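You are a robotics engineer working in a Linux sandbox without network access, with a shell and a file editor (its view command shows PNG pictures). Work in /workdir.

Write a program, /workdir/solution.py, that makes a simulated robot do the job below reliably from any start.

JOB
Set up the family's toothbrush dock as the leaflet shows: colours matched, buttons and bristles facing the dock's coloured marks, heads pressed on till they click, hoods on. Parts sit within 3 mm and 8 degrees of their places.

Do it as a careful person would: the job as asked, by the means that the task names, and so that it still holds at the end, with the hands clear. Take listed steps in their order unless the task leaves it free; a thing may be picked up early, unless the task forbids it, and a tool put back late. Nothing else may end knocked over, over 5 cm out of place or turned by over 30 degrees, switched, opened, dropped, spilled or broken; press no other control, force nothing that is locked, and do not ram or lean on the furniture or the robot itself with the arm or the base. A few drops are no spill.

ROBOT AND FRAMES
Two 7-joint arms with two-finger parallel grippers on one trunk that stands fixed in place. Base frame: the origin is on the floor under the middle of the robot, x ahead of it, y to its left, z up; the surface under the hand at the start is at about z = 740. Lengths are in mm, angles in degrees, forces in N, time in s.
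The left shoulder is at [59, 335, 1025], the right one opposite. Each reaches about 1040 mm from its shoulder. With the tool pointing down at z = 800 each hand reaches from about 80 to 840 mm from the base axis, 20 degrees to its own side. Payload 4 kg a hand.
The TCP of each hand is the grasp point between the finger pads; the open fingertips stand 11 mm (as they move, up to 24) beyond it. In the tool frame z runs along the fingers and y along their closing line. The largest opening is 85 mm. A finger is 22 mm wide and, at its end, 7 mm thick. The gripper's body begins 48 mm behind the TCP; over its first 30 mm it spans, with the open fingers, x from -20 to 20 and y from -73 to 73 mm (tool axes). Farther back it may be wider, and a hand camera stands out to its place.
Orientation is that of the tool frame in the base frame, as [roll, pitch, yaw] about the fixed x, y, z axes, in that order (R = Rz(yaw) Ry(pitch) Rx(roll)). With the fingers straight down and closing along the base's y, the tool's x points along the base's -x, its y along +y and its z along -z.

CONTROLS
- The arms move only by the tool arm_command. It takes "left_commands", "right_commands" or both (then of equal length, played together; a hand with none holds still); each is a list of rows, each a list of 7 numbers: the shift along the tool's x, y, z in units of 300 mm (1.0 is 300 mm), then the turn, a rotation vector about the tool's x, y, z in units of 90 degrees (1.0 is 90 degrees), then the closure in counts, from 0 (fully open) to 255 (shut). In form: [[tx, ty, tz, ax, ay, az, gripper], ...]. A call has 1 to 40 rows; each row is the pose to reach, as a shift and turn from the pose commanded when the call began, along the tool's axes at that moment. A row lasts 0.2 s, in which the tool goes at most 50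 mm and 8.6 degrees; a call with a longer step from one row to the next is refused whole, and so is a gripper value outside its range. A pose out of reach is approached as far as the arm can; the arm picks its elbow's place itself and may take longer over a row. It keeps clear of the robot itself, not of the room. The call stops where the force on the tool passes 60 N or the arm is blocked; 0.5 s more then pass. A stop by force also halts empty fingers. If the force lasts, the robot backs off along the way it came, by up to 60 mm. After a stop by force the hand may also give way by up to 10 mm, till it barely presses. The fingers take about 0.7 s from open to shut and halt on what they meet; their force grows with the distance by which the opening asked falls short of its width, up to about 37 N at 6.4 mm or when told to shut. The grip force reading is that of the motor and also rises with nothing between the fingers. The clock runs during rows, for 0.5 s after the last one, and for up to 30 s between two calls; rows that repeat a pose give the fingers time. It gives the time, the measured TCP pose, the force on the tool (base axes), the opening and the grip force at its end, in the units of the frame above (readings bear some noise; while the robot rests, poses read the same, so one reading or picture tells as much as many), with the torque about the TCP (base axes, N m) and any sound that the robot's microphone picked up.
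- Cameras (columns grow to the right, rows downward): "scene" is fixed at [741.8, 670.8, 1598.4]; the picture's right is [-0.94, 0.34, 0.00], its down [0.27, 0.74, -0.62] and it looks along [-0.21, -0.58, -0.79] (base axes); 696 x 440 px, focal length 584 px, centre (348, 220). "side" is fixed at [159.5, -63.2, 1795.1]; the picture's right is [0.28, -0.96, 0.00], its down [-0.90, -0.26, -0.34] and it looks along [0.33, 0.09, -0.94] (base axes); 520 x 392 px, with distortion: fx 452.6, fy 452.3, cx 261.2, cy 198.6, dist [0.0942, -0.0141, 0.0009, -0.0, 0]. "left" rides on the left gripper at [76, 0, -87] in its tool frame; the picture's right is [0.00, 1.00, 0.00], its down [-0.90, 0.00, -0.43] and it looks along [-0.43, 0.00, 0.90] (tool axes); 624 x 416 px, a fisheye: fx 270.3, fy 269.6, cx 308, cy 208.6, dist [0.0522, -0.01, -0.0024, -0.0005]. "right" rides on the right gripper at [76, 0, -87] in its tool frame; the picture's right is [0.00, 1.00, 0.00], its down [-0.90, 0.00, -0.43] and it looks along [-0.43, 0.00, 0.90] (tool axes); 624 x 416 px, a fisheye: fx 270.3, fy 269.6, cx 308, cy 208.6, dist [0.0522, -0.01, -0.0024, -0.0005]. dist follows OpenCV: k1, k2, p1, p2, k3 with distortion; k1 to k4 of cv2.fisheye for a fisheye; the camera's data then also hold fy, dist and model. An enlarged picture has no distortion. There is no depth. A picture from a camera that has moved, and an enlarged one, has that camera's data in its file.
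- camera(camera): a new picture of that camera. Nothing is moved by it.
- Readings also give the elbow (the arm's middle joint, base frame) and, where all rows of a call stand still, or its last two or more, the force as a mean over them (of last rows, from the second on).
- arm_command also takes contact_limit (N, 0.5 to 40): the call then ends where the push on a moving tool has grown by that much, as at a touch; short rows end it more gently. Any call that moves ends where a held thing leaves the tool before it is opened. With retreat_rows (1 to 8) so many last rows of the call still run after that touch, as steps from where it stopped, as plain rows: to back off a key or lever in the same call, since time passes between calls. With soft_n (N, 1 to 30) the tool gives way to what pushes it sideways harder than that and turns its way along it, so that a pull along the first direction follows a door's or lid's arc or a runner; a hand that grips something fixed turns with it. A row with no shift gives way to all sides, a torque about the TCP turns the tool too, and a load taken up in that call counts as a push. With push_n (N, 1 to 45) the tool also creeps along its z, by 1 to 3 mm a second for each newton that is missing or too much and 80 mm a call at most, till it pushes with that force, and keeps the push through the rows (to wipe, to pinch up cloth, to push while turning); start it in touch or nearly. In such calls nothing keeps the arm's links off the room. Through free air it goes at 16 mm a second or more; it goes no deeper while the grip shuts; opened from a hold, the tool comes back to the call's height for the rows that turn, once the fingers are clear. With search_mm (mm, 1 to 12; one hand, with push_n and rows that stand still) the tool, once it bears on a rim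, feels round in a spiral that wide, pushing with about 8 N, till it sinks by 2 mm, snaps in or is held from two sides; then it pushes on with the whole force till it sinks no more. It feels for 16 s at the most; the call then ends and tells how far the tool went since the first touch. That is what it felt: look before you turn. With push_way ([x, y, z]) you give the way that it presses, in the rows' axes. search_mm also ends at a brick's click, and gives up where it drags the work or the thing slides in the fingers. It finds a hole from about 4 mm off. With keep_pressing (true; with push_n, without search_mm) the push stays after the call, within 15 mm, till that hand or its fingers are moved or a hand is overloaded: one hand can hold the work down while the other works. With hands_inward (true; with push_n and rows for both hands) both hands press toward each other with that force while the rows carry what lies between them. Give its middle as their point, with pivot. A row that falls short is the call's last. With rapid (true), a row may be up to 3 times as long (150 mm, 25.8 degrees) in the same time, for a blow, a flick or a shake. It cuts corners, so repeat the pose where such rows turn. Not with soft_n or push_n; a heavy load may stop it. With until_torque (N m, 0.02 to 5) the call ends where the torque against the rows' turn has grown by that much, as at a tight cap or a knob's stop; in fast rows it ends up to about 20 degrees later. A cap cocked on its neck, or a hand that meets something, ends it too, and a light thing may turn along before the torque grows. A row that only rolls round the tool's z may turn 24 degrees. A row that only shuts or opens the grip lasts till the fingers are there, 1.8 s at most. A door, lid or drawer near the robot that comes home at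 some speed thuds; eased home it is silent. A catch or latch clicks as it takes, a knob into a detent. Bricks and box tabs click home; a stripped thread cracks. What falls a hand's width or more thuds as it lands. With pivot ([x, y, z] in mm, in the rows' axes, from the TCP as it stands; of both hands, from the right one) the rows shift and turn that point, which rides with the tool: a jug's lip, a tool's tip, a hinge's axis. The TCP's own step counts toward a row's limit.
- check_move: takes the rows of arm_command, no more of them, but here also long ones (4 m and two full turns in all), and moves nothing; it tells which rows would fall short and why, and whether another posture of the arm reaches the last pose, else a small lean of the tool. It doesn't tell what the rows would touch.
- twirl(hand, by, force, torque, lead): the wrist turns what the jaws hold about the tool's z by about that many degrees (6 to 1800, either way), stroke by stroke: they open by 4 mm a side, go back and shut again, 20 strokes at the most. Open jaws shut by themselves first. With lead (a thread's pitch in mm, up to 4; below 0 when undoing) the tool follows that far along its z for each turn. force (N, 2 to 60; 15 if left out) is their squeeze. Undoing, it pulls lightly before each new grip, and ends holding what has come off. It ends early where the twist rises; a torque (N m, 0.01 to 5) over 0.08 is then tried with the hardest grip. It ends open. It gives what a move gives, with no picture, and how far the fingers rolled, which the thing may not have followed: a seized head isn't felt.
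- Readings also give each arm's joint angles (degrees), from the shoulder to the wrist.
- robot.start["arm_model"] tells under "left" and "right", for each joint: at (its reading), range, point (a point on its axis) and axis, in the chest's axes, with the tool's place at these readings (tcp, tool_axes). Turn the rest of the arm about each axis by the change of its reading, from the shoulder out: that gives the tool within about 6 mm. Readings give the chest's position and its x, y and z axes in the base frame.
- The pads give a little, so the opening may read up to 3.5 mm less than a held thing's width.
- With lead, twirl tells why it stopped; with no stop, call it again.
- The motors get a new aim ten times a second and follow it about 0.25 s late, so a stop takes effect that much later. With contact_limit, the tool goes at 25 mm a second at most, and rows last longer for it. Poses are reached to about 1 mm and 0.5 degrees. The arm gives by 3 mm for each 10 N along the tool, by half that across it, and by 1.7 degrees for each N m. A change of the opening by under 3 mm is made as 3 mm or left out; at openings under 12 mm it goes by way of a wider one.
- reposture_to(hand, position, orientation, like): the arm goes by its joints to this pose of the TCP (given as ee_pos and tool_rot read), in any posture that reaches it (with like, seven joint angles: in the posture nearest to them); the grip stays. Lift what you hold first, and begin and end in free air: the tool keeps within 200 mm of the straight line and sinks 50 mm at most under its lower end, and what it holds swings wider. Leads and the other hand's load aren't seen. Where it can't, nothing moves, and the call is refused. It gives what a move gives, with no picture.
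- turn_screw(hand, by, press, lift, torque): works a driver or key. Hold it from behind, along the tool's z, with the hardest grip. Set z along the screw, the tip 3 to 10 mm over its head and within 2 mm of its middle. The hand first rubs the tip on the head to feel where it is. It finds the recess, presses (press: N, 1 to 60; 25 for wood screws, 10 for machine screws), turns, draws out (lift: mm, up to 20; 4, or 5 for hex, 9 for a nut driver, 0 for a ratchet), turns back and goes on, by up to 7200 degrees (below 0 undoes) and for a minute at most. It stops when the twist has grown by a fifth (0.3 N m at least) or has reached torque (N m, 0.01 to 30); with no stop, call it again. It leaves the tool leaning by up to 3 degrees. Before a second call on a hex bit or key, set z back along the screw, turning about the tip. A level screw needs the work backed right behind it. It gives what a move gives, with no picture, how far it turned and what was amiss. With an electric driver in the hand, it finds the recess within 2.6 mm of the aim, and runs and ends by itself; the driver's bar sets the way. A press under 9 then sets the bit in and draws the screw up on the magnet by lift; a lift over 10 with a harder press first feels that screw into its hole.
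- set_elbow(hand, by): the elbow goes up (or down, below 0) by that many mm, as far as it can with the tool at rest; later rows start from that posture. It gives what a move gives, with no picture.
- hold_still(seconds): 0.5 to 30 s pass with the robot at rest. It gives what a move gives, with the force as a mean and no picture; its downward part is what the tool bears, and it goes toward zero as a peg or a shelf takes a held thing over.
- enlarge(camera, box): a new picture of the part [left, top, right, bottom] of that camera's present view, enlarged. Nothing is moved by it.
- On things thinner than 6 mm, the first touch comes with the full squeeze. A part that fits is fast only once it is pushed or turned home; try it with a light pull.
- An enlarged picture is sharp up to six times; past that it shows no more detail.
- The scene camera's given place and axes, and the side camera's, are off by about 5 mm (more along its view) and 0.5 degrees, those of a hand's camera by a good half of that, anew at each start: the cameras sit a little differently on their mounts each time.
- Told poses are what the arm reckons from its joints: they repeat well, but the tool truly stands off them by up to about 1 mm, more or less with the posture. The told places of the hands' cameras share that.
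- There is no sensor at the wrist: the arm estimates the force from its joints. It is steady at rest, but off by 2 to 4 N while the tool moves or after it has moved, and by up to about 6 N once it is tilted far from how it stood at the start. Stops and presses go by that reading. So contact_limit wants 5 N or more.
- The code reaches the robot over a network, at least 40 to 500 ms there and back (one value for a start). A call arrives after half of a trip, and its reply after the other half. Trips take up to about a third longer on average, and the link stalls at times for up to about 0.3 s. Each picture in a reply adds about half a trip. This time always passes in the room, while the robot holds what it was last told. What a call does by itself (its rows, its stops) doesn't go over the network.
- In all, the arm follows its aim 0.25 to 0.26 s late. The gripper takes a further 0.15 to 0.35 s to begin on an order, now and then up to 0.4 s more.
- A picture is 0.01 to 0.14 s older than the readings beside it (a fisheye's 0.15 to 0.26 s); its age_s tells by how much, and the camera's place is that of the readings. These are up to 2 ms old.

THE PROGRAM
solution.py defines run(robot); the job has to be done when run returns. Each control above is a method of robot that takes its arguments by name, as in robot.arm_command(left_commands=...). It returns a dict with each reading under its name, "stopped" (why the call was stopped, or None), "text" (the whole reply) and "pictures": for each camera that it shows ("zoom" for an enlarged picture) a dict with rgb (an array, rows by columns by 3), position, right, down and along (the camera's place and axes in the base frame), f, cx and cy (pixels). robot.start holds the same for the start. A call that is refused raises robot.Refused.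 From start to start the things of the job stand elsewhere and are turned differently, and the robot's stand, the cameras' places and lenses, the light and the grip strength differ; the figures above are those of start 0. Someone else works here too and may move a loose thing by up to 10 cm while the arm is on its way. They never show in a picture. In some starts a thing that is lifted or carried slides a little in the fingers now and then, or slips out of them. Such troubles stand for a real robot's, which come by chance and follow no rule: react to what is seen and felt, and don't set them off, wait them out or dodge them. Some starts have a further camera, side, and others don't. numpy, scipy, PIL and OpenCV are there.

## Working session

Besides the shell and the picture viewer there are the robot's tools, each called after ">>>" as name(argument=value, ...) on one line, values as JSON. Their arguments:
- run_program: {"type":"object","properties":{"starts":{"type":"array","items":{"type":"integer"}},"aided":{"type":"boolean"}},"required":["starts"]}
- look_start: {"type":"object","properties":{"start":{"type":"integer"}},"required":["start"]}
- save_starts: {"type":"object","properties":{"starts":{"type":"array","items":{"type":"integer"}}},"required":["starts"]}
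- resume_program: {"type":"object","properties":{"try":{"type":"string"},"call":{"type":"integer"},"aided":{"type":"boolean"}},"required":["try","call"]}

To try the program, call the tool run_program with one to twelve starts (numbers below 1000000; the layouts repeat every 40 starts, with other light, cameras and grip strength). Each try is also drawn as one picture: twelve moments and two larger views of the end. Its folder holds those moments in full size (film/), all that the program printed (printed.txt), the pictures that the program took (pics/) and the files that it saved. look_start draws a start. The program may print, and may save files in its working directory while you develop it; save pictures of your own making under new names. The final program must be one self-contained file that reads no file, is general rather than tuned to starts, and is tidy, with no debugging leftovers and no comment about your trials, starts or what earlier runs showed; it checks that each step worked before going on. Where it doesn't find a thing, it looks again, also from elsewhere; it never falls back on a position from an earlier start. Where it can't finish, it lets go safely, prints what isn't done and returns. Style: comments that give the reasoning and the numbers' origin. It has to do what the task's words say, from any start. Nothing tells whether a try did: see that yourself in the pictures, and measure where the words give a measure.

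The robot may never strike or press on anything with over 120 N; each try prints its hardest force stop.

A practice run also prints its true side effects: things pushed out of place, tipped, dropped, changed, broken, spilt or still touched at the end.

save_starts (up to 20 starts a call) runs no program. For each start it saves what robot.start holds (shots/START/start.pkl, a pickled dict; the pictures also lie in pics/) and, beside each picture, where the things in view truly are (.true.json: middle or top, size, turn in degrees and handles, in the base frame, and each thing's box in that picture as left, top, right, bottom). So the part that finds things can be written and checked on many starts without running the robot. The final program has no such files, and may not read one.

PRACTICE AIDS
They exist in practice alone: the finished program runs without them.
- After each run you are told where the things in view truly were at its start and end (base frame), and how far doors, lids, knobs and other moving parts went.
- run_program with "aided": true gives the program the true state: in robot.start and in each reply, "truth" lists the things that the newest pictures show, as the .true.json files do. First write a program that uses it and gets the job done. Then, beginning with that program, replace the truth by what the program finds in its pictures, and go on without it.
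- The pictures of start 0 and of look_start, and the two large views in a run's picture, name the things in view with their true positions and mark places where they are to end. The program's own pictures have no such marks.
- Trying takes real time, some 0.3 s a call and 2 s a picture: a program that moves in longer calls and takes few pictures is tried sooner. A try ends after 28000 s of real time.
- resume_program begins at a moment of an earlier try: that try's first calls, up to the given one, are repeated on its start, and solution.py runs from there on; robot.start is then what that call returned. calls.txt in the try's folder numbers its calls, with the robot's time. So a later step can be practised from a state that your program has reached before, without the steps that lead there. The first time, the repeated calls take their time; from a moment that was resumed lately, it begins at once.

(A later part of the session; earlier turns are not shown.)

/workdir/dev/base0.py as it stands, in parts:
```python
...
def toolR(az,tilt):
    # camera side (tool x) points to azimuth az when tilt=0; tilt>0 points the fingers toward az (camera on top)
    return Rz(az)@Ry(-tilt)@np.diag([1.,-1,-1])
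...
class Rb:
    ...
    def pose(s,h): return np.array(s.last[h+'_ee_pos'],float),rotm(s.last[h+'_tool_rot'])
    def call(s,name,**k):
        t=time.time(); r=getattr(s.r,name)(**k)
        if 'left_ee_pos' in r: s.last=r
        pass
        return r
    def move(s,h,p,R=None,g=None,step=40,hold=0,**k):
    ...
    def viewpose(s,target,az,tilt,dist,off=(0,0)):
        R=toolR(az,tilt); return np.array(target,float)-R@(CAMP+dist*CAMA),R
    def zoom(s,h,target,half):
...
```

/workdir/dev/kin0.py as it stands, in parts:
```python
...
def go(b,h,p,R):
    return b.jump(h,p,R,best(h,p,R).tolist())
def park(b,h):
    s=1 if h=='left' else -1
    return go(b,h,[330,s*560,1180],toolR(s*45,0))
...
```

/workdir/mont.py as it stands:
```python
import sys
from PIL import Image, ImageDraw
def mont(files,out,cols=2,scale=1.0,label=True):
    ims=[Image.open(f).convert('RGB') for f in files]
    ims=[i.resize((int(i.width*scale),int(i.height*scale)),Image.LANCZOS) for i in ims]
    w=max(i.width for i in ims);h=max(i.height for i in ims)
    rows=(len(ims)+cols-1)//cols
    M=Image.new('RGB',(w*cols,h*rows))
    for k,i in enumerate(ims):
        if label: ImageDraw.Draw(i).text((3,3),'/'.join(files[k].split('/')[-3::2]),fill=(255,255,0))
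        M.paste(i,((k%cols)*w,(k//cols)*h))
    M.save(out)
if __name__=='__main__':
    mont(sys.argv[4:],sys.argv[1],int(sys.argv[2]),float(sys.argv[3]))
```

View /tmp/c.png

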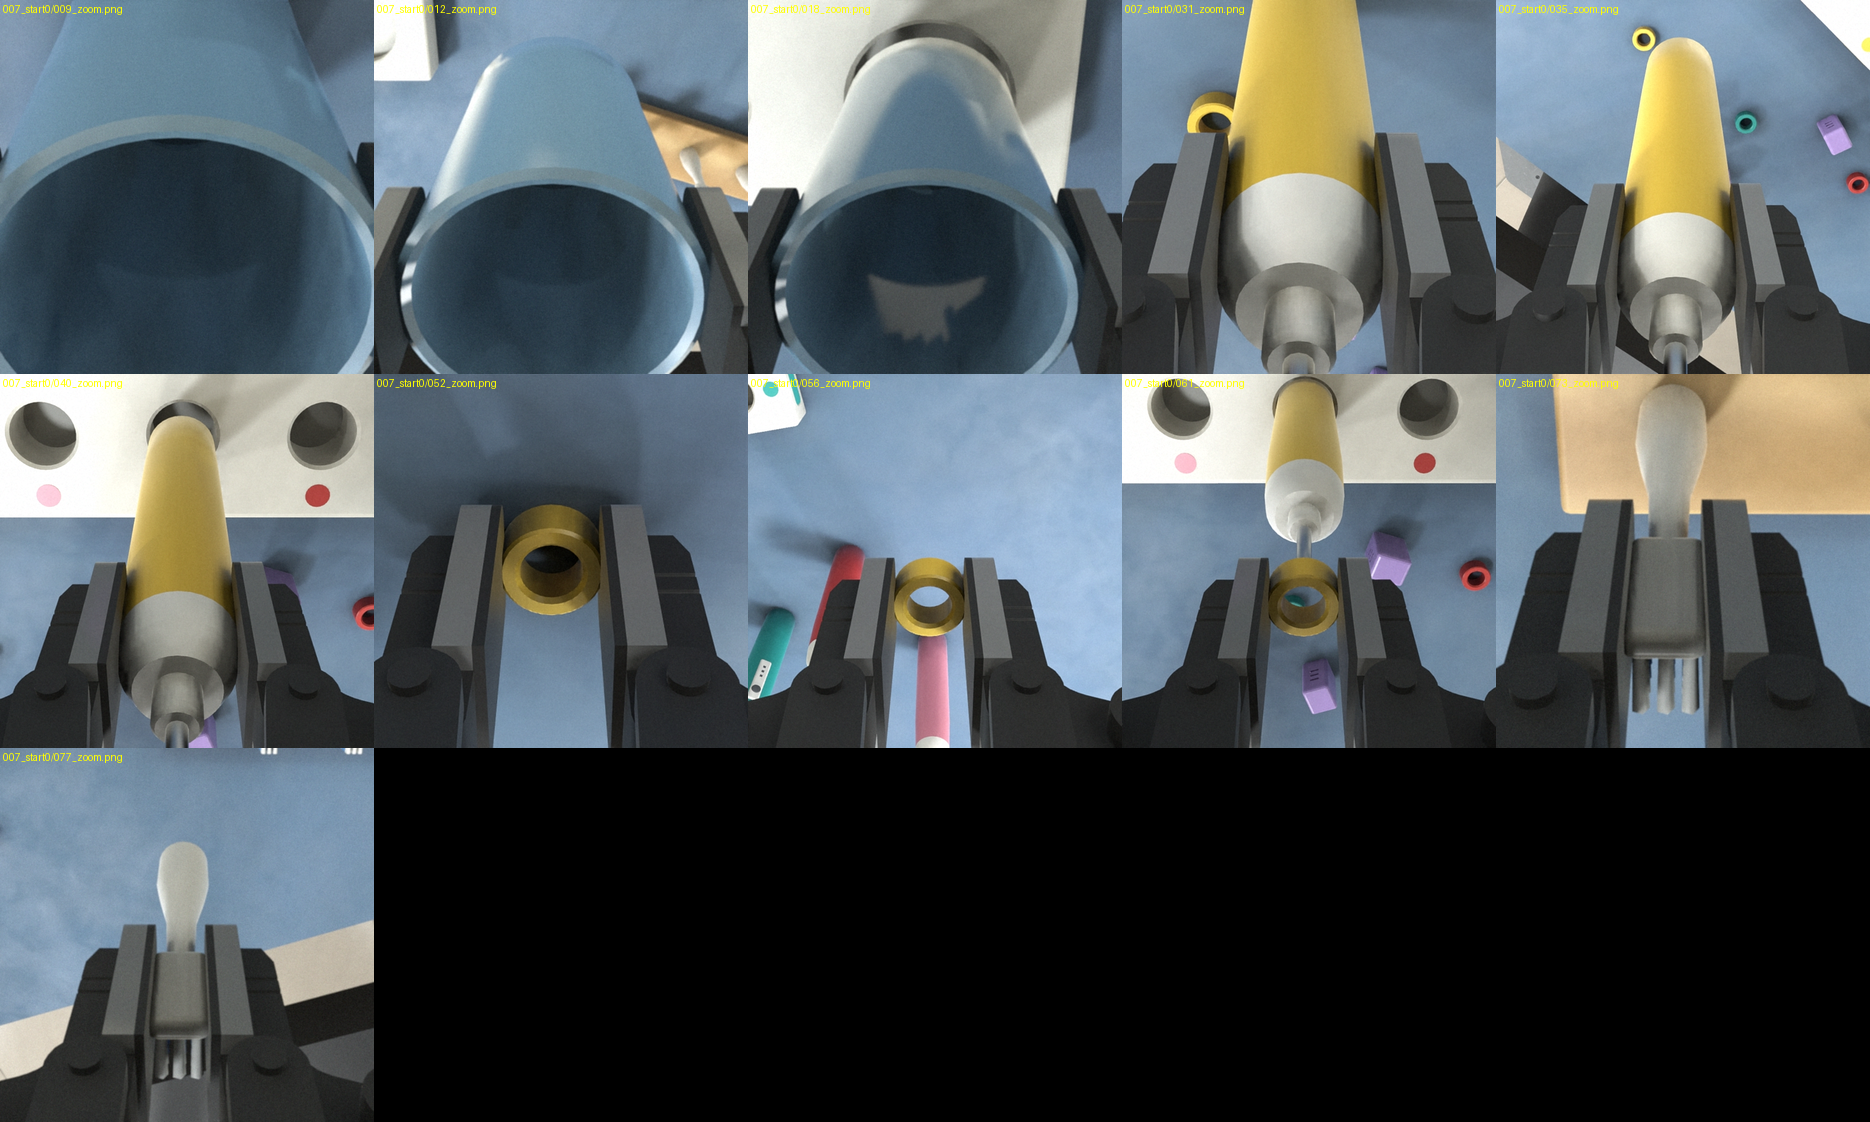

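```bash
cd /workdir; cat > dev/trial0.py <<'EOF'
def show(r,h):
    print('     ',r['t'],(r['stopped'] or '')[:70],r[h+'_ee_pos'],'F',r[h+'_wrist_force'],'M',r[h+'_moment'],'w',r[h+'_grip_width'],r[h+'_grip_force'],[l for l in r['text'].split('\n') if not l.startswith(('left_','right_','chest','t:','left j','right j','stopped'))],[k for k in r if not k.startswith(('left','right','chest'))])
def truth(b,word):
    r=b.call('camera',camera='scene')
    print([(t['name'],t['centre'],t['yaw'],t['tilt'],t['foot_top_z']) for t in r['truth'] if word in t['name'] and t['centre'][2]>800])
def pick(b,h,p,R,g0,g1):
    p=np.array(p,float)
    go(b,h,[p[0],p[1],1080],R); b.move(h,p+[0,0,40],R,g=g0); b.move(h,p,R,step=10)
    show(b.move(h,p,R,g=g1,hold=4),h); b.zoom(h,p+R[:,2]*24,30)
    show(b.move(h,p+[0,0,30],R,step=5),h)
    b.move(h,[p[0],p[1],1080],R); b.zoom(h,b.pose(h)[0]+R[:,2]*40,45)
def under(b,h,o,L):
    s=1 if h=='left' else -1
    R=toolR(-90*s,85); P=np.array([560,s*60,1150.])
    b.move(h,P,toolR(-90*s,0))
    try: go(b,h,P,R)
    except Exception as e: print('refused',e); b.move(h,P,R)
    T=P+R[:,2]*L
    p,R2=b.viewpose(T,90*s,90,260)
    b.move(o,[p[0],p[1],1200],toolR(90*s,0)); b.move(o,p,R2); b.zoom(o,T,30)
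    R=toolR(-90*s,35); b.move(h,P,R); b.zoom(o,P+R[:,2]*(L-20),50)
    b.move(h,P,toolR(-90*s,0)); b.zoom(o,P-[0,0,L-30],50)
    b.move(h,P,toolR(0,0)); b.zoom(o,P-[0,0,L-30],50)
    b.move(o,[p[0],p[1],1200],toolR(90*s,0))
    park(b,o)
EOF
cat dev/base0.py dev/kin0.py dev/trial0.py > solution.py; cat >> solution.py <<'EOF'
def run(robot):
    b=Rb(robot); b.g['right']=255; b.g['left']=170
    under(b,'right','left',70)
    h='right'; R=toolR(0,0)
    b.move(h,[569,71,1050],R); b.move(h,[569,71,1000],R); b.move(h,[569,71,995],R); b.zoom(h,[569,71,920],30)
    b.call('enlarge',camera='scene',box=[290,130,390,230])
    show(b.move(h,[569,71,960],R,step=2,contact_limit=8),h); truth(b,'head')
    show(b.move(h,[569,71,960],R,step=2,contact_limit=20),h); truth(b,'head')
    show(b.move(h,[569,71,955],R,step=2,contact_limit=40),h); truth(b,'head')
    b.call('enlarge',camera='scene',box=[290,130,390,230])
    show(b.move(h,b.pose(h)[0],g=170,hold=3),h); b.move(h,[569,71,1100]); truth(b,'')
    print('HOOD')
    pick(b,'right',[474,23,774],toolR(72,0),130,210)
    under(b,'right','left',34)
EOF
```

```text
(no output)
```

>>> resume_program(try="007_start0", call=58, aided=true)

```text
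start 0: the program ran to its end; ended at 249 s after 49 calls; force stops 0; side effects: dock hood2 is still touched; picture: runs/008_start0/film.png
truly, at the start (base frame, mm): toothbrush dock middle [569.0, 56.0, 757.0], turned -90.0 degrees; rinsing beaker middle [606.0, -204.0, 780.0], turned -8.0 degrees; teal toothbrush handle middle [608.0, 408.0, 825.0], turned -39.0 degrees; teal collar ring middle [430.0, 80.0, 744.0], turned 89.0 degrees; bristle hood middle [697.0, 112.0, 754.0], turned 159.0 degrees; pink toothbrush handle middle [473.0, 458.0, 825.0], turned -162.0 degrees; pink collar ring middle [431.0, 399.0, 744.0], turned 122.0 degrees; bristle hood middle [376.0, 62.0, 754.0], turned -71.0 degrees; yellow toothbrush handle middle [481.0, 201.0, 825.0], turned -47.0 degrees; yellow collar ring middle [426.0, 188.0, 744.0], turned 1.0 degrees; bristle hood middle [474.0, 23.0, 754.0], turned 162.0 degrees; red toothbrush handle middle [528.0, 354.0, 825.0], turned -134.0 degrees; red collar ring middle [455.0, -33.0, 744.0], turned 20.0 degrees; bristle hood middle [403.0, 120.0, 754.0], turned 55.0 degrees; toothbrush head middle [490.0, -211.0, 793.0], turned -109.0 degrees; toothbrush head middle [474.0, -258.0, 793.0], turned -109.0 degrees
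truly, at the end (base frame, mm): toothbrush dock middle [569.0, 56.0, 757.0], turned -90.0 degrees; rinsing beaker middle [569.0, -62.0, 802.0], turned -8.0 degrees; teal toothbrush handle middle [608.0, 408.0, 825.0], turned -39.0 degrees; teal collar ring middle [430.0, 80.0, 744.0], turned 89.0 degrees; bristle hood middle [697.0, 112.0, 754.0], turned 159.0 degrees; pink toothbrush handle middle [473.0, 458.0, 825.0], turned -162.0 degrees; pink collar ring middle [431.0, 399.0, 744.0], turned 122.0 degrees; bristle hood middle [376.0, 62.0, 754.0], turned -71.0 degrees; yellow toothbrush handle middle [570.0, 71.0, 834.0], turned -89.0 degrees; yellow collar ring middle [569.0, 71.0, 893.0], turned 103.0 degrees; bristle hood middle [560.0, -60.0, 1130.0], turned 90.0 degrees; red toothbrush handle middle [528.0, 354.0, 825.0], turned -134.0 degrees; red collar ring middle [455.0, -33.0, 744.0], turned 20.0 degrees; bristle hood middle [403.0, 120.0, 754.0], turned 55.0 degrees; toothbrush head middle [567.0, 71.0, 935.0], turned -90.0 degrees; toothbrush head middle [474.0, -258.0, 793.0], turned -109.0 degrees
0, [749.0, 918.0]), ('yellow collar ring', [569.0, 71.0, 893.0], 103.0, 0, [889.0, 897.0]), ('red toothbrush handle', [528.0, 354.0, 825.0], -134.0, 0, [740.0, 909.0]), ('toothbrush head', [567.0, 71.0, 935.0], -90.0, 0, [898.0, 972.0])]
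HOOD
   err [-0.6  0.   0.3] [-0.16 -0.16 -0.1 ] [33.6, 34.0, -14.7, 54.3, 8.3, 92.6, 26.4]
   err [0.1 0.7 0.6] [ 0.19 -0.06  0.3 ] [32.9, 46.2, -13.0, 83.2, 11.8, 51.7, 22.9] F [-0.7, -0.2, 1.8] w 41.6 0.1
   err [-0.7 -0.1 -1.4] [ 0.13  0.06 -0.2 ] [33.4, 49.9, -12.1, 84.8, 12.5, 46.6, 21.9] F [-1.5, 1.6, -1.2] w 41.6 0.0
   err [-0.5  0.2  0.3] [-0.35  0.22 -0.2 ] [33.6, 50.0, -12.0, 84.1, 12.6, 47.6, 21.8] F [-1.5, 0.2, 1.4] w 17.6 18.0
      206.8  [473.5, 23.2, 774.3] F [-1.5, 0.2, 1.4] M [0.13, -0.16, 0.17] w 17.6 18.0 [] ['stopped', 'text', 't', 'truth', 'pictures']
   zoom [249, 190, 369, 310] [496.9  96.4 860.8]
   err [0.7 0.  0.5] [0.03 0.1  0.1 ] [33.0, 47.2, -12.8, 83.3, 12.1, 50.8, 22.7] F [-1.6, 1.0, 1.3] w 17.6 17.7
      209.4  [474.7, 23.0, 804.5] F [-1.6, 1.0, 1.3] M [-0.07, -0.28, -0.19] w 17.6 17.7 [] ['stopped', 'text', 't', 'truth', 'pictures']
   err [-1.2 -1.1  0.6] [ 0.1  -0.03  0.2 ] [33.1, 33.8, -15.5, 54.7, 8.5, 92.4, 26.5] F [-1.7, 0.2, 1.3] w 17.6 17.9
   zoom [225, 152, 390, 316] [ 495.3   94.7 1167.3]
   err [ 0.4 -0.6  0. ] [-0.1 -0.   0.1] [24.2, 42.0, -16.9, 26.4, 12.2, 112.4, 57.9] F [-2.8, 1.2, 1.3] w 17.6 17.4
   err [ 0.  -0.1 -0.2] [0.1  0.08 0.2 ] [-15.0, 37.9, -17.0, 89.7, -76.7, 82.3, 125.3]
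   err [-1.4   1.45  0.7 ] [-0.8  -1.4   0.31] [24.1, 37.2, 7.5, 24.2, -5.4, 117.1, 68.9] F [-0.2, 1.2, 0.5] w 27.9 0.1
   err [ 0.2  -1.15 -0.01] [ 0.73  1.42 -0.3 ] [-23.9, 38.7, -21.0, 86.8, -74.4, 88.9, 121.2] F [-1.5, -0.2, 4.1] w 27.9 0.1
   zoom [275, 175, 337, 238] [ 562.9  205.7 1259.9]
   err [0.2 0.  0. ] [-0.4  -0.16 -0.21] [8.8, 27.5, -3.3, 61.4, -32.4, 84.1, 79.6] F [-2.9, -0.9, -0.9] w 17.6 18.0
   zoom [258, 155, 353, 250] [ 562.9  205.6 1259.9]
   err [-0.2  0.2 -0.1] [-0. -0.  0.] [29.7, 41.0, 5.9, 27.1, -4.2, 112.0, 63.1] F [-1.1, 1.1, 2.1] w 17.6 17.6
   zoom [259, 146, 352, 240] [ 562.9  205.7 1259.9]
   err [-0.2 -0.4 -0.1] [0.3 0.  0.2] [33.4, 40.9, 20.7, 28.0, -14.7, 112.3, -23.0] F [-3.6, -0.3, 0.8] w 17.6 17.7
   zoom [259, 146, 352, 240] [ 562.9  205.6 1259.9]
   err [ 0.1   0.75 -1.4 ] [-2.5  -0.3   0.11] [20.5, 38.1, -2.6, 23.1, -0.7, 117.6, 67.0] F [-0.7, 0.9, -0.3] w 27.9 0.1
   err [-0.3 -0.4 -0.3] [ 0.   0.  -0.1] [-75.3, 9.0, -42.6, 74.6, 6.2, 98.7, -10.9]
```

```bash
cd /workdir; d=$(ls -d runs/* | tail -1); echo $d; grep -v '^   err\|^   zoom' $d/printed.txt | cut -c1-520; f=($(ls $d/pics/*zoom.png)); echo ${f[@]}; python3 mont.py /tmp/c.png 5 0.6 ${f[@]: -15}
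```

```text
runs/008_start0
      182.3 stopped in row 9 (right hand): the force on the tool changed by as muc [569.2, 70.9, 988.2] F [-3.0, -0.5, 0.8] M [0.13, -0.42, 0.14] w 12.1 36.6 [] ['stopped', 'text', 't', 'stopped in row 9 (right hand)', 'truth', 'pictures']
[('toothbrush head', [570.0, 71.0, 955.0], -90.0, 0, [918.0, 992.0])]
      185.8 stopped in row 11 (right hand): the force on the tool changed by as mu [569.3, 70.7, 988.2] F [-2.0, 1.2, 0.0] M [-0.02, -0.3, 0.13] w 12.1 36.8 [] ['stopped', 'text', 't', 'stopped in row 11 (right hand)', 'truth', 'pictures']
[('toothbrush head', [570.0, 71.0, 955.0], -90.0, 0, [918.0, 992.0])]
      190.6  [568.7, 71.2, 968.4] F [-2.8, 0.2, 16.2] M [-0.22, -0.15, 0.04] w 12.1 36.9 ['heard: snap'] ['stopped', 'text', 't', 'heard', 'truth', 'pictures']
[('toothbrush head', [569.0, 71.0, 935.0], -90.0, 0, [898.0, 972.0])]
      194.1  [568.5, 71.0, 968.5] F [-1.6, 1.1, 0.1] M [-0.25, -0.21, 0.06] w 28.4 0.1 [] ['stopped', 'text', 't', 'truth', 'pictures']
[('rinsing beaker', [569.0, -62.0, 802.0], -8.0, 0, [762.0, 842.0]), ('teal toothbrush handle', [608.0, 408.0, 825.0], -39.0, 0, [740.0, 909.0]), ('pink toothbrush handle', [473.0, 458.0, 825.0], -162.0, 0, [740.0, 909.0]), ('yellow toothbrush handle', [570.0, 71.0, 834.0], -89.0, 0, [749.0, 918.0]), ('yellow collar ring', [569.0, 71.0, 893.0], 103.0, 0, [889.0, 897.0]), ('red toothbrush handle', [528.0, 354.0, 825.0], -134.0, 0, [740.0, 909.0]), ('toothbrush head', [567.0, 71.0, 935.0], -90.0, 0, [898.0, 972.0])]
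HOOD
      206.8  [473.5, 23.2, 774.3] F [-1.5, 0.2, 1.4] M [0.13, -0.16, 0.17] w 17.6 18.0 [] ['stopped', 'text', 't', 'truth', 'pictures']
      209.4  [474.7, 23.0, 804.5] F [-1.6, 1.0, 1.3] M [-0.07, -0.28, -0.19] w 17.6 17.7 [] ['stopped', 'text', 't', 'truth', 'pictures']
runs/008_start0/pics/084_zoom.png runs/008_start0/pics/086_zoom.png runs/008_start0/pics/089_zoom.png runs/008_start0/pics/091_zoom.png runs/008_start0/pics/098_zoom.png runs/008_start0/pics/099_zoom.png runs/008_start0/pics/106_zoom.png runs/008_start0/pics/115_zoom.png runs/008_start0/pics/118_zoom.png runs/008_start0/pics/124_zoom.png runs/008_start0/pics/127_zoom.png runs/008_start0/pics/129_zoom.png runs/008_start0/pics/131_zoom.pngTraceback (most recent call last):
  File "/workdir/mont.py", line 14, in <module>
    mont(sys.argv[4:],sys.argv[1],int(sys.argv[2]),float(sys.argv[3]))
    ~~~~^^^^^^^^^^^^^^^^^^^^^^^^^^^^^^^^^^^^^^^^^^^^^^^^^^^^^^^^^^^^^^
  File "/workdir/mont.py", line 6, in mont
    w=max(i.width for i in ims);h=max(i.height for i in ims)
ValueError: max() iterable argument is empty
```

```bash
cd /workdir; f=($(ls runs/008_start0/pics/*zoom.png)); python3 mont.py /tmp/c.png 5 0.62 ${f[@]}; grep -n refused runs/008_start0/printed.txt; cat runs/008_start0/calls.txt | sed -n 57,110p | tr '\n' ';'
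```

```text
57 134.6 s arm_command;58 136.8 s arm_command;59 140.6 s arm_command;60 147.3 s reposture_to;61 153.0 s arm_command;62 156.2 s arm_command;63 156.6 s enlarge;64 159.0 s arm_command;65 159.4 s enlarge;66 161.4 s arm_command;67 161.8 s enlarge;68 165.2 s arm_command;69 165.5 s enlarge;70 169.1 s arm_command;71 174.3 s reposture_to;72 176.2 s arm_command;73 177.6 s arm_command;74 178.6 s arm_command;75 179.0 s enlarge;76 179.5 s enlarge;77 182.3 s arm_command;78 182.6 s camera;79 185.8 s arm_command;80 186.1 s camera;81 190.6 s arm_command;82 190.9 s camera;83 191.4 s enlarge;84 194.1 s arm_command;85 196.0 s arm_command;86 196.3 s camera;87 200.8 s reposture_to;88 203.1 s arm_command;89 204.9 s arm_command;90 206.8 s arm_command;91 207.1 s enlarge;92 209.4 s arm_command;93 211.8 s arm_command;94 212.1 s enlarge;95 214.1 s arm_command;96 219.9 s reposture_to;97 227.3 s arm_command;98 230.6 s arm_command;99 231.1 s enlarge;100 233.6 s arm_command;101 233.9 s enlarge;102 235.9 s arm_command;103 236.3 s enlarge;104 239.7 s arm_command;105 240.1 s enlarge;106 243.5 s arm_command;107 248.8 s reposture_to;
```

View /tmp/c.png

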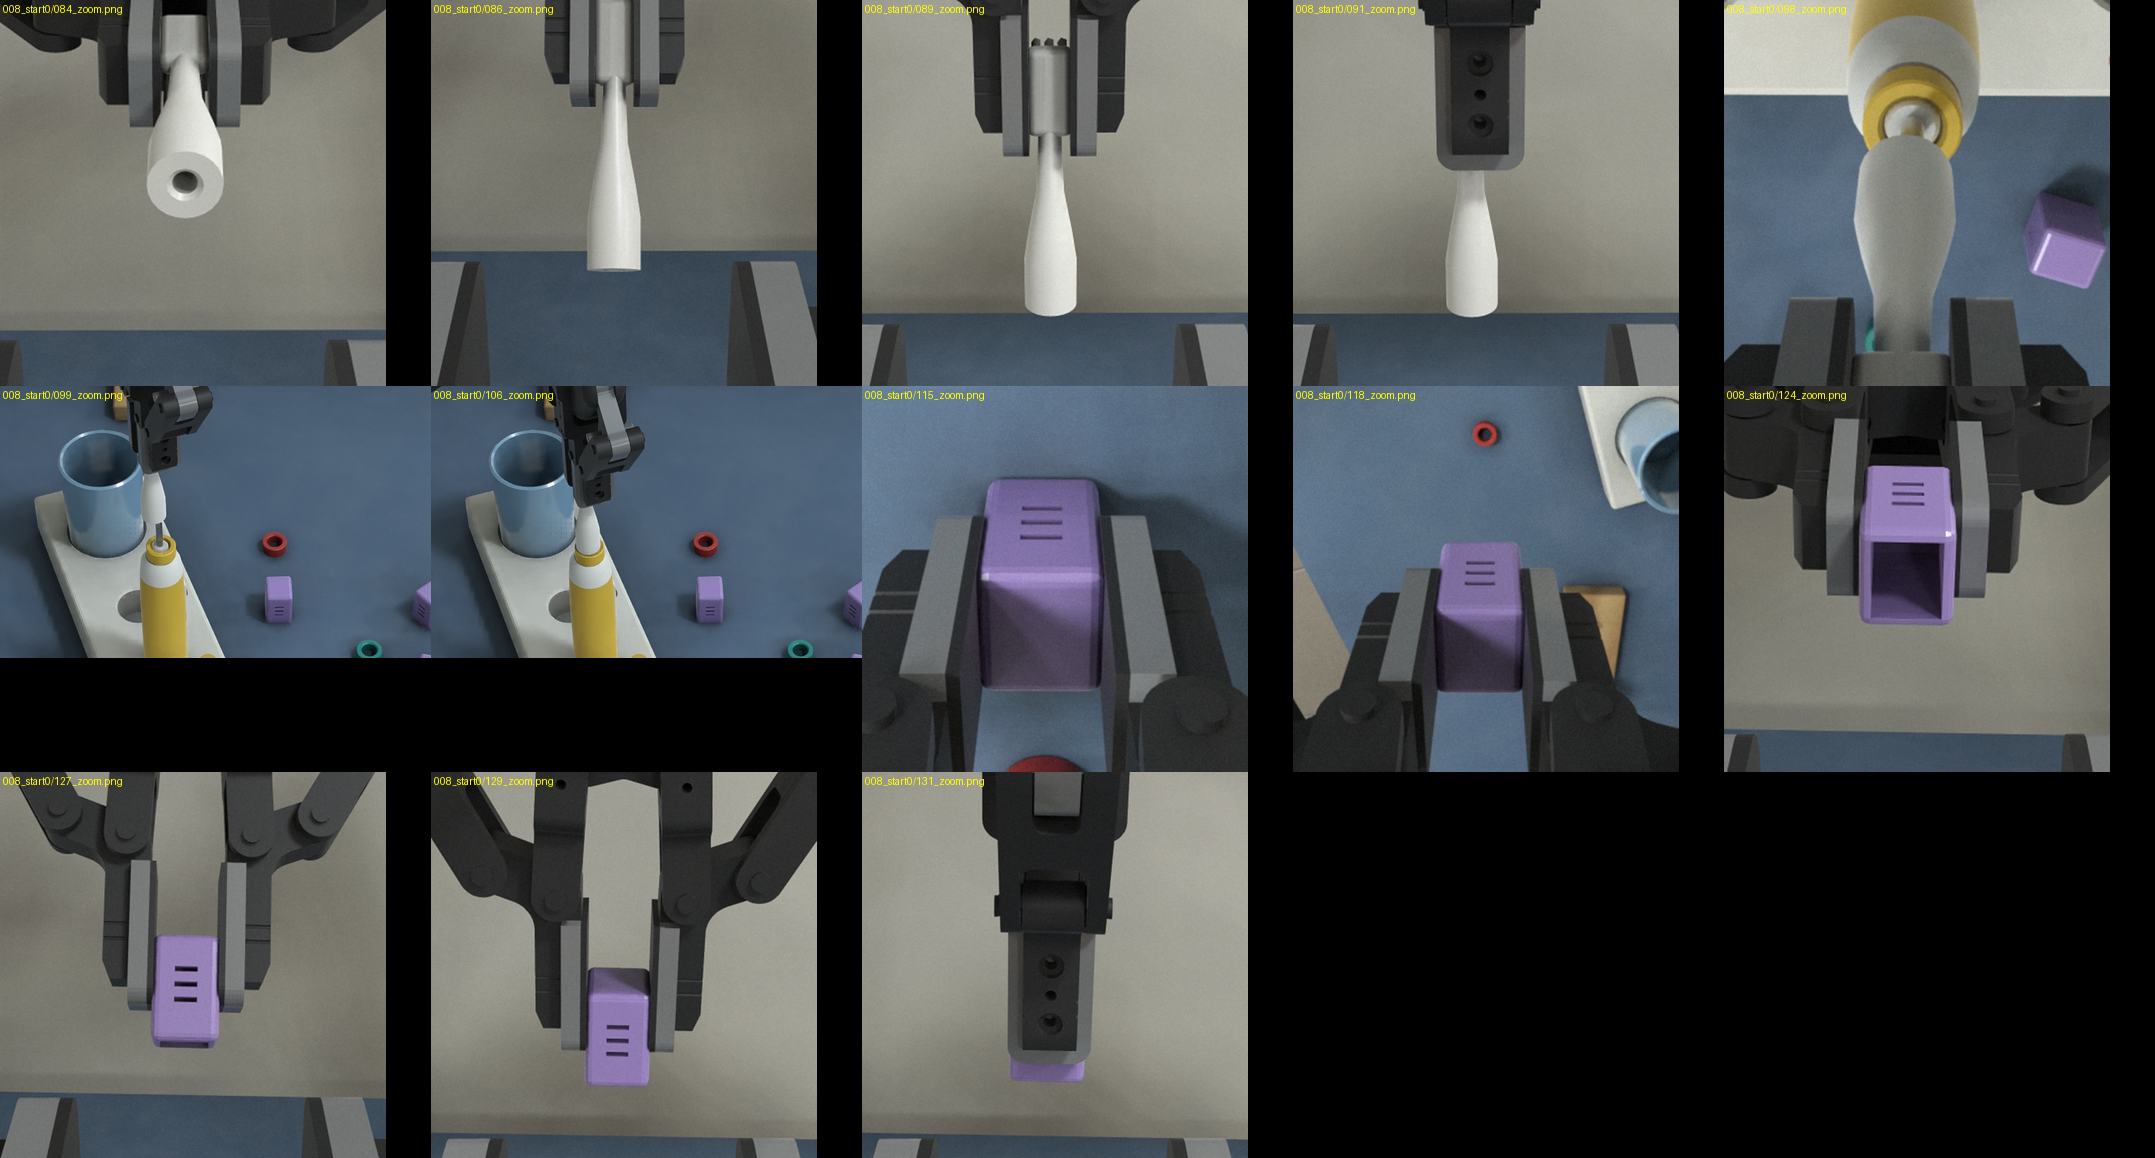

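```bash
cd /workdir
cat dev/base0.py dev/kin0.py dev/trial0.py > solution.py; cat >> solution.py <<'EOF'
def run(robot):
    b=Rb(robot); b.g['right']=210; b.g['left']=170
    h='right'; R=toolR(0,0)
    b.move(h,[564.7,71,1050],R); b.move(h,[564.7,71,1015],R); b.move(h,[564.7,71,1012],R); b.zoom(h,[569,71,970],30)
    show(b.move(h,[564.7,71,970],R,step=2,contact_limit=6),h); truth(b,'hood')
    b.call('enlarge',camera='scene',box=[290,100,390,200])
    show(b.move(h,[564.7,71,970],R,step=2,contact_limit=15),h); truth(b,'hood')
    show(b.move(h,b.pose(h)[0],g=160,hold=3),h); b.move(h,[569,71,1100]); truth(b,'')
    T=np.array([567,71,950.])
    for az,tilt in [(180,-50),(90,-50)]:
        p,R=b.viewpose(T,az,tilt,220); b.move(h,[p[0],p[1],1100],toolR(az*0.9,0)); b.move(h,p+[0,0,30],R); b.zoom(h,T,35); b.zoom(h,T-[0,0,55],35)
        b.move(h,[p[0],p[1],1100],toolR(az*0.9,0))
    T=np.array([474,-258,800.])
    for az,tilt in [(161,-40),(100,-45)]:
        p,R=b.viewpose(T+[0,0,25],az,tilt,220); b.move(h,[p[0],p[1],1100],toolR(az,0)); b.move(h,p,R); b.zoom(h,T+[0,0,15],20);  b.zoom(h,[474-16*.5,-258-47*.5,760],130)
        b.move(h,[p[0],p[1],1100],toolR(az,0))
    T=np.array([569,-62,800.])
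    p,R=b.viewpose(T,170,-35,260); b.move(h,[p[0],p[1],1100],toolR(160,0)); b.move(h,p,R); b.zoom(h,T,55)
EOF
```

```text
(no output)
```

>>> resume_program(try="008_start0", call=107, aided=true)

```text
start 0: the program ran to its end; ended at 312 s after 35 calls; force stops 0; side effects: none; picture: runs/009_start0/film.png
truly, at the start (base frame, mm): toothbrush dock middle [569.0, 56.0, 757.0], turned -90.0 degrees; rinsing beaker middle [606.0, -204.0, 780.0], turned -8.0 degrees; teal toothbrush handle middle [608.0, 408.0, 825.0], turned -39.0 degrees; teal collar ring middle [430.0, 80.0, 744.0], turned 89.0 degrees; bristle hood middle [697.0, 112.0, 754.0], turned 159.0 degrees; pink toothbrush handle middle [473.0, 458.0, 825.0], turned -162.0 degrees; pink collar ring middle [431.0, 399.0, 744.0], turned 122.0 degrees; bristle hood middle [376.0, 62.0, 754.0], turned -71.0 degrees; yellow toothbrush handle middle [481.0, 201.0, 825.0], turned -47.0 degrees; yellow collar ring middle [426.0, 188.0, 744.0], turned 1.0 degrees; bristle hood middle [474.0, 23.0, 754.0], turned 162.0 degrees; red toothbrush handle middle [528.0, 354.0, 825.0], turned -134.0 degrees; red collar ring middle [455.0, -33.0, 744.0], turned 20.0 degrees; bristle hood middle [403.0, 120.0, 754.0], turned 55.0 degrees; toothbrush head middle [490.0, -211.0, 793.0], turned -109.0 degrees; toothbrush head middle [474.0, -258.0, 793.0], turned -109.0 degrees
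truly, at the end (base frame, mm): toothbrush dock middle [569.0, 56.0, 757.0], turned -90.0 degrees; rinsing beaker middle [569.0, -62.0, 802.0], turned -8.0 degrees; teal toothbrush handle middle [608.0, 408.0, 825.0], turned -39.0 degrees; teal collar ring middle [430.0, 80.0, 744.0], turned 89.0 degrees; bristle hood middle [697.0, 112.0, 754.0], turned 159.0 degrees; pink toothbrush handle middle [473.0, 458.0, 825.0], turned -162.0 degrees; pink collar ring middle [431.0, 399.0, 744.0], turned 122.0 degrees; bristle hood middle [376.0, 62.0, 754.0], turned -71.0 degrees; yellow toothbrush handle middle [570.0, 71.0, 834.0], turned -90.0 degrees; yellow collar ring middle [569.0, 70.0, 893.0], turned 103.0 degrees; bristle hood middle [565.0, 71.0, 961.0], turned 90.0 degrees; red toothbrush handle middle [528.0, 354.0, 825.0], turned -134.0 degrees; red collar ring middle [455.0, -33.0, 744.0], turned 20.0 degrees; bristle hood middle [403.0, 120.0, 754.0], turned 55.0 degrees; toothbrush head middle [567.0, 71.0, 935.0], turned -90.0 degrees; toothbrush head middle [474.0, -258.0, 793.0], turned -109.0 degrees
llow toothbrush handle', [570.0, 71.0, 834.0], -90.0, 0, [749.0, 918.0]), ('yellow collar ring', [569.0, 70.0, 893.0], 103.0, 0, [889.0, 897.0]), ('bristle hood', [565.0, 71.0, 961.0], 90.0, 0, [947.0, 975.0]), ('red toothbrush handle', [528.0, 354.0, 825.0], -134.0, 0, [740.0, 909.0]), ('toothbrush head', [567.0, 71.0, 935.0], -90.0, 0, [898.0, 972.0])]
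   err [-0.48  0.5  -0.9 ] [ 0.09  0.29 -0.1 ] [40.5, 39.5, -10.4, 40.4, 6.5, 100.6, 114.5] F [-1.5, 0.9, 0.1] w 31.9 0.0
   err [ 0.42 -0.    0.59] [-0.06 -0.3   0.12] [74.2, 24.3, 10.6, 99.2, 58.4, 49.1, 77.5] F [-1.6, -0.5, 0.5] w 31.9 0.1
   zoom [266, 131, 349, 214] [ 353.5   70.9 1035. ]
   zoom [270, 80, 345, 154] [ 353.5   70.9 1035.1]
   err [-0.28  0.2   0.  ] [ 0.06 -0.13  0.1 ] [41.8, 39.1, -7.2, 40.7, 4.7, 100.4, 115.6] F [-3.2, 1.5, 0.5] w 31.9 0.1
   err [-60.2  -60.52  -0.5 ] [-0.   0.  49.6] [44.2, 56.0, -1.7, 5.7, 1.7, 118.2, 86.2] F [-2.4, 1.0, 0.1] w 31.9 0.1
   err [-60.2  -60.52  60.79] [47.79 17.44 37.49] [44.2, 55.5, -1.7, 7.1, 1.7, 117.4, 85.7] F [-2.0, 1.8, -0.5] w 31.9 0.1
   zoom [295, 201, 364, 269] [ 456.5  166.6 1185.7]
   zoom [297, 182, 355, 241] [ 456.5  166.6 1185.7]
   err [-59.2  -60.42  -1.6 ] [-0.24 -0.28 48.3 ] [44.3, 55.4, -1.6, 7.4, 1.8, 117.1, 84.9] F [-2.2, 2.3, 0.1] w 31.9 0.0
   err [-0.34  1.32  0.  ] [-0.03 -0.09  0.2 ] [9.1, 5.0, -8.5, 91.4, 0.8, 83.6, 143.5] F [-2.1, 1.5, -1.2] w 31.9 0.1
   err [ 0.16 -0.58  0.75] [ 0.04 -0.12 -0.14] [36.9, 15.9, -13.8, 144.1, 86.4, 40.8, 32.2] F [-3.1, 1.8, 0.3] w 31.9 0.0
   zoom [284, 172, 332, 220] [ 284.  -192.5  916.9]
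   zoom [144, 6, 419, 281] [ 284.  -192.5  916.9]
   err [ 0.06  0.02 -0.3 ] [-0.03 -0.09  0.1 ] [12.5, 4.9, -4.5, 91.5, 0.5, 83.6, 144.1] F [-3.0, 1.0, 0.5] w 31.9 0.1
   err [ 0.98 -0.23  0.  ] [ 0.05  0.31 -0.2 ] [21.8, 16.4, -0.1, 77.1, -0.1, 86.8, 77.9] F [-2.7, 1.9, 1.8] w 31.9 0.0
   err [ 0.28 -0.33 -0.18] [-0.12  0.12 -0.04] [49.2, 44.4, 5.0, 89.1, 32.8, 78.1, 39.0] F [0.2, 1.7, 1.7] w 31.9 0.0
   zoom [283, 172, 332, 221] [436.5 -53.6 898.4]
   zoom [164, 22, 427, 284] [436.5 -53.7 898.6]
   err [-1.12  0.47 -0.8 ] [ 0.05 -0.3   0.3 ] [19.8, 15.9, -3.3, 78.0, 1.0, 85.9, 77.2] F [-3.7, -1.8, 1.9] w 31.9 0.0
   err [ 0.25 -0.49  0.6 ] [ 0.09 -0.03 -0.2 ] [26.7, 25.6, -15.8, 64.5, 6.7, 90.6, 118.9] F [-3.1, 1.4, 1.0] w 31.9 0.1
   err [-0.15 -0.59 -0.09] [-0.23  0.14  0.13] [62.5, 27.1, 10.3, 114.3, 52.3, 34.1, 73.1] F [-1.5, 1.0, 0.5] w 31.9 0.0
   zoom [251, 151, 365, 266] [345.  -23.  928.4]
```

```bash
cd /workdir; d=$(ls -d runs/* | tail -1); echo $d; grep -v '^   err\|^   zoom' $d/printed.txt | cut -c1-320; f=($(ls $d/pics/*zoom.png)); echo ${f[@]}; python3 mont.py /tmp/c.png 4 0.75 ${f[@]}
```

```text
runs/009_start0
      260.6 stopped in row 20 (right hand): the force on the tool changed by as mu [565.0, 71.3, 981.2] F [-2.2, 1.7, 3.0] M [-0.27, -0.23, 0.12] w 17.6 17.6 [] ['stopped', 'text', 't', 'stopped in row 20 (right hand)', 'truth', 'pictures']
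[('bristle hood', [565.0, 71.0, 961.0], 90.0, 0, [947.0, 975.0])]
      263.7  [565.1, 70.9, 981.1] F [-1.4, 1.9, 14.4] M [-0.34, -0.24, -0.02] w 17.6 17.6 [] ['stopped', 'text', 't', 'truth', 'pictures']
[('bristle hood', [565.0, 71.0, 961.0], 90.0, 0, [947.0, 975.0])]
      266.7  [564.9, 70.8, 981.1] F [-1.2, 2.2, 1.3] M [-0.38, -0.2, -0.13] w 31.9 0.1 [] ['stopped', 'text', 't', 'truth', 'pictures']
[('rinsing beaker', [569.0, -62.0, 802.0], -8.0, 0, [762.0, 842.0]), ('teal toothbrush handle', [608.0, 408.0, 825.0], -39.0, 0, [740.0, 909.0]), ('pink toothbrush handle', [473.0, 458.0, 825.0], -162.0, 0, [740.0, 909.0]), ('yellow toothbrush handle', [570.0, 71.0, 834.0], -90.0, 0, [749.0, 918.0]), ('yellow collar ri
runs/009_start0/pics/142_zoom.png runs/009_start0/pics/145_zoom.png runs/009_start0/pics/153_zoom.png runs/009_start0/pics/154_zoom.png runs/009_start0/pics/158_zoom.png runs/009_start0/pics/160_zoom.png runs/009_start0/pics/164_zoom.png runs/009_start0/pics/165_zoom.png runs/009_start0/pics/170_zoom.png runs/009_start0/pics/171_zoom.png runs/009_start0/pics/175_zoom.png
```

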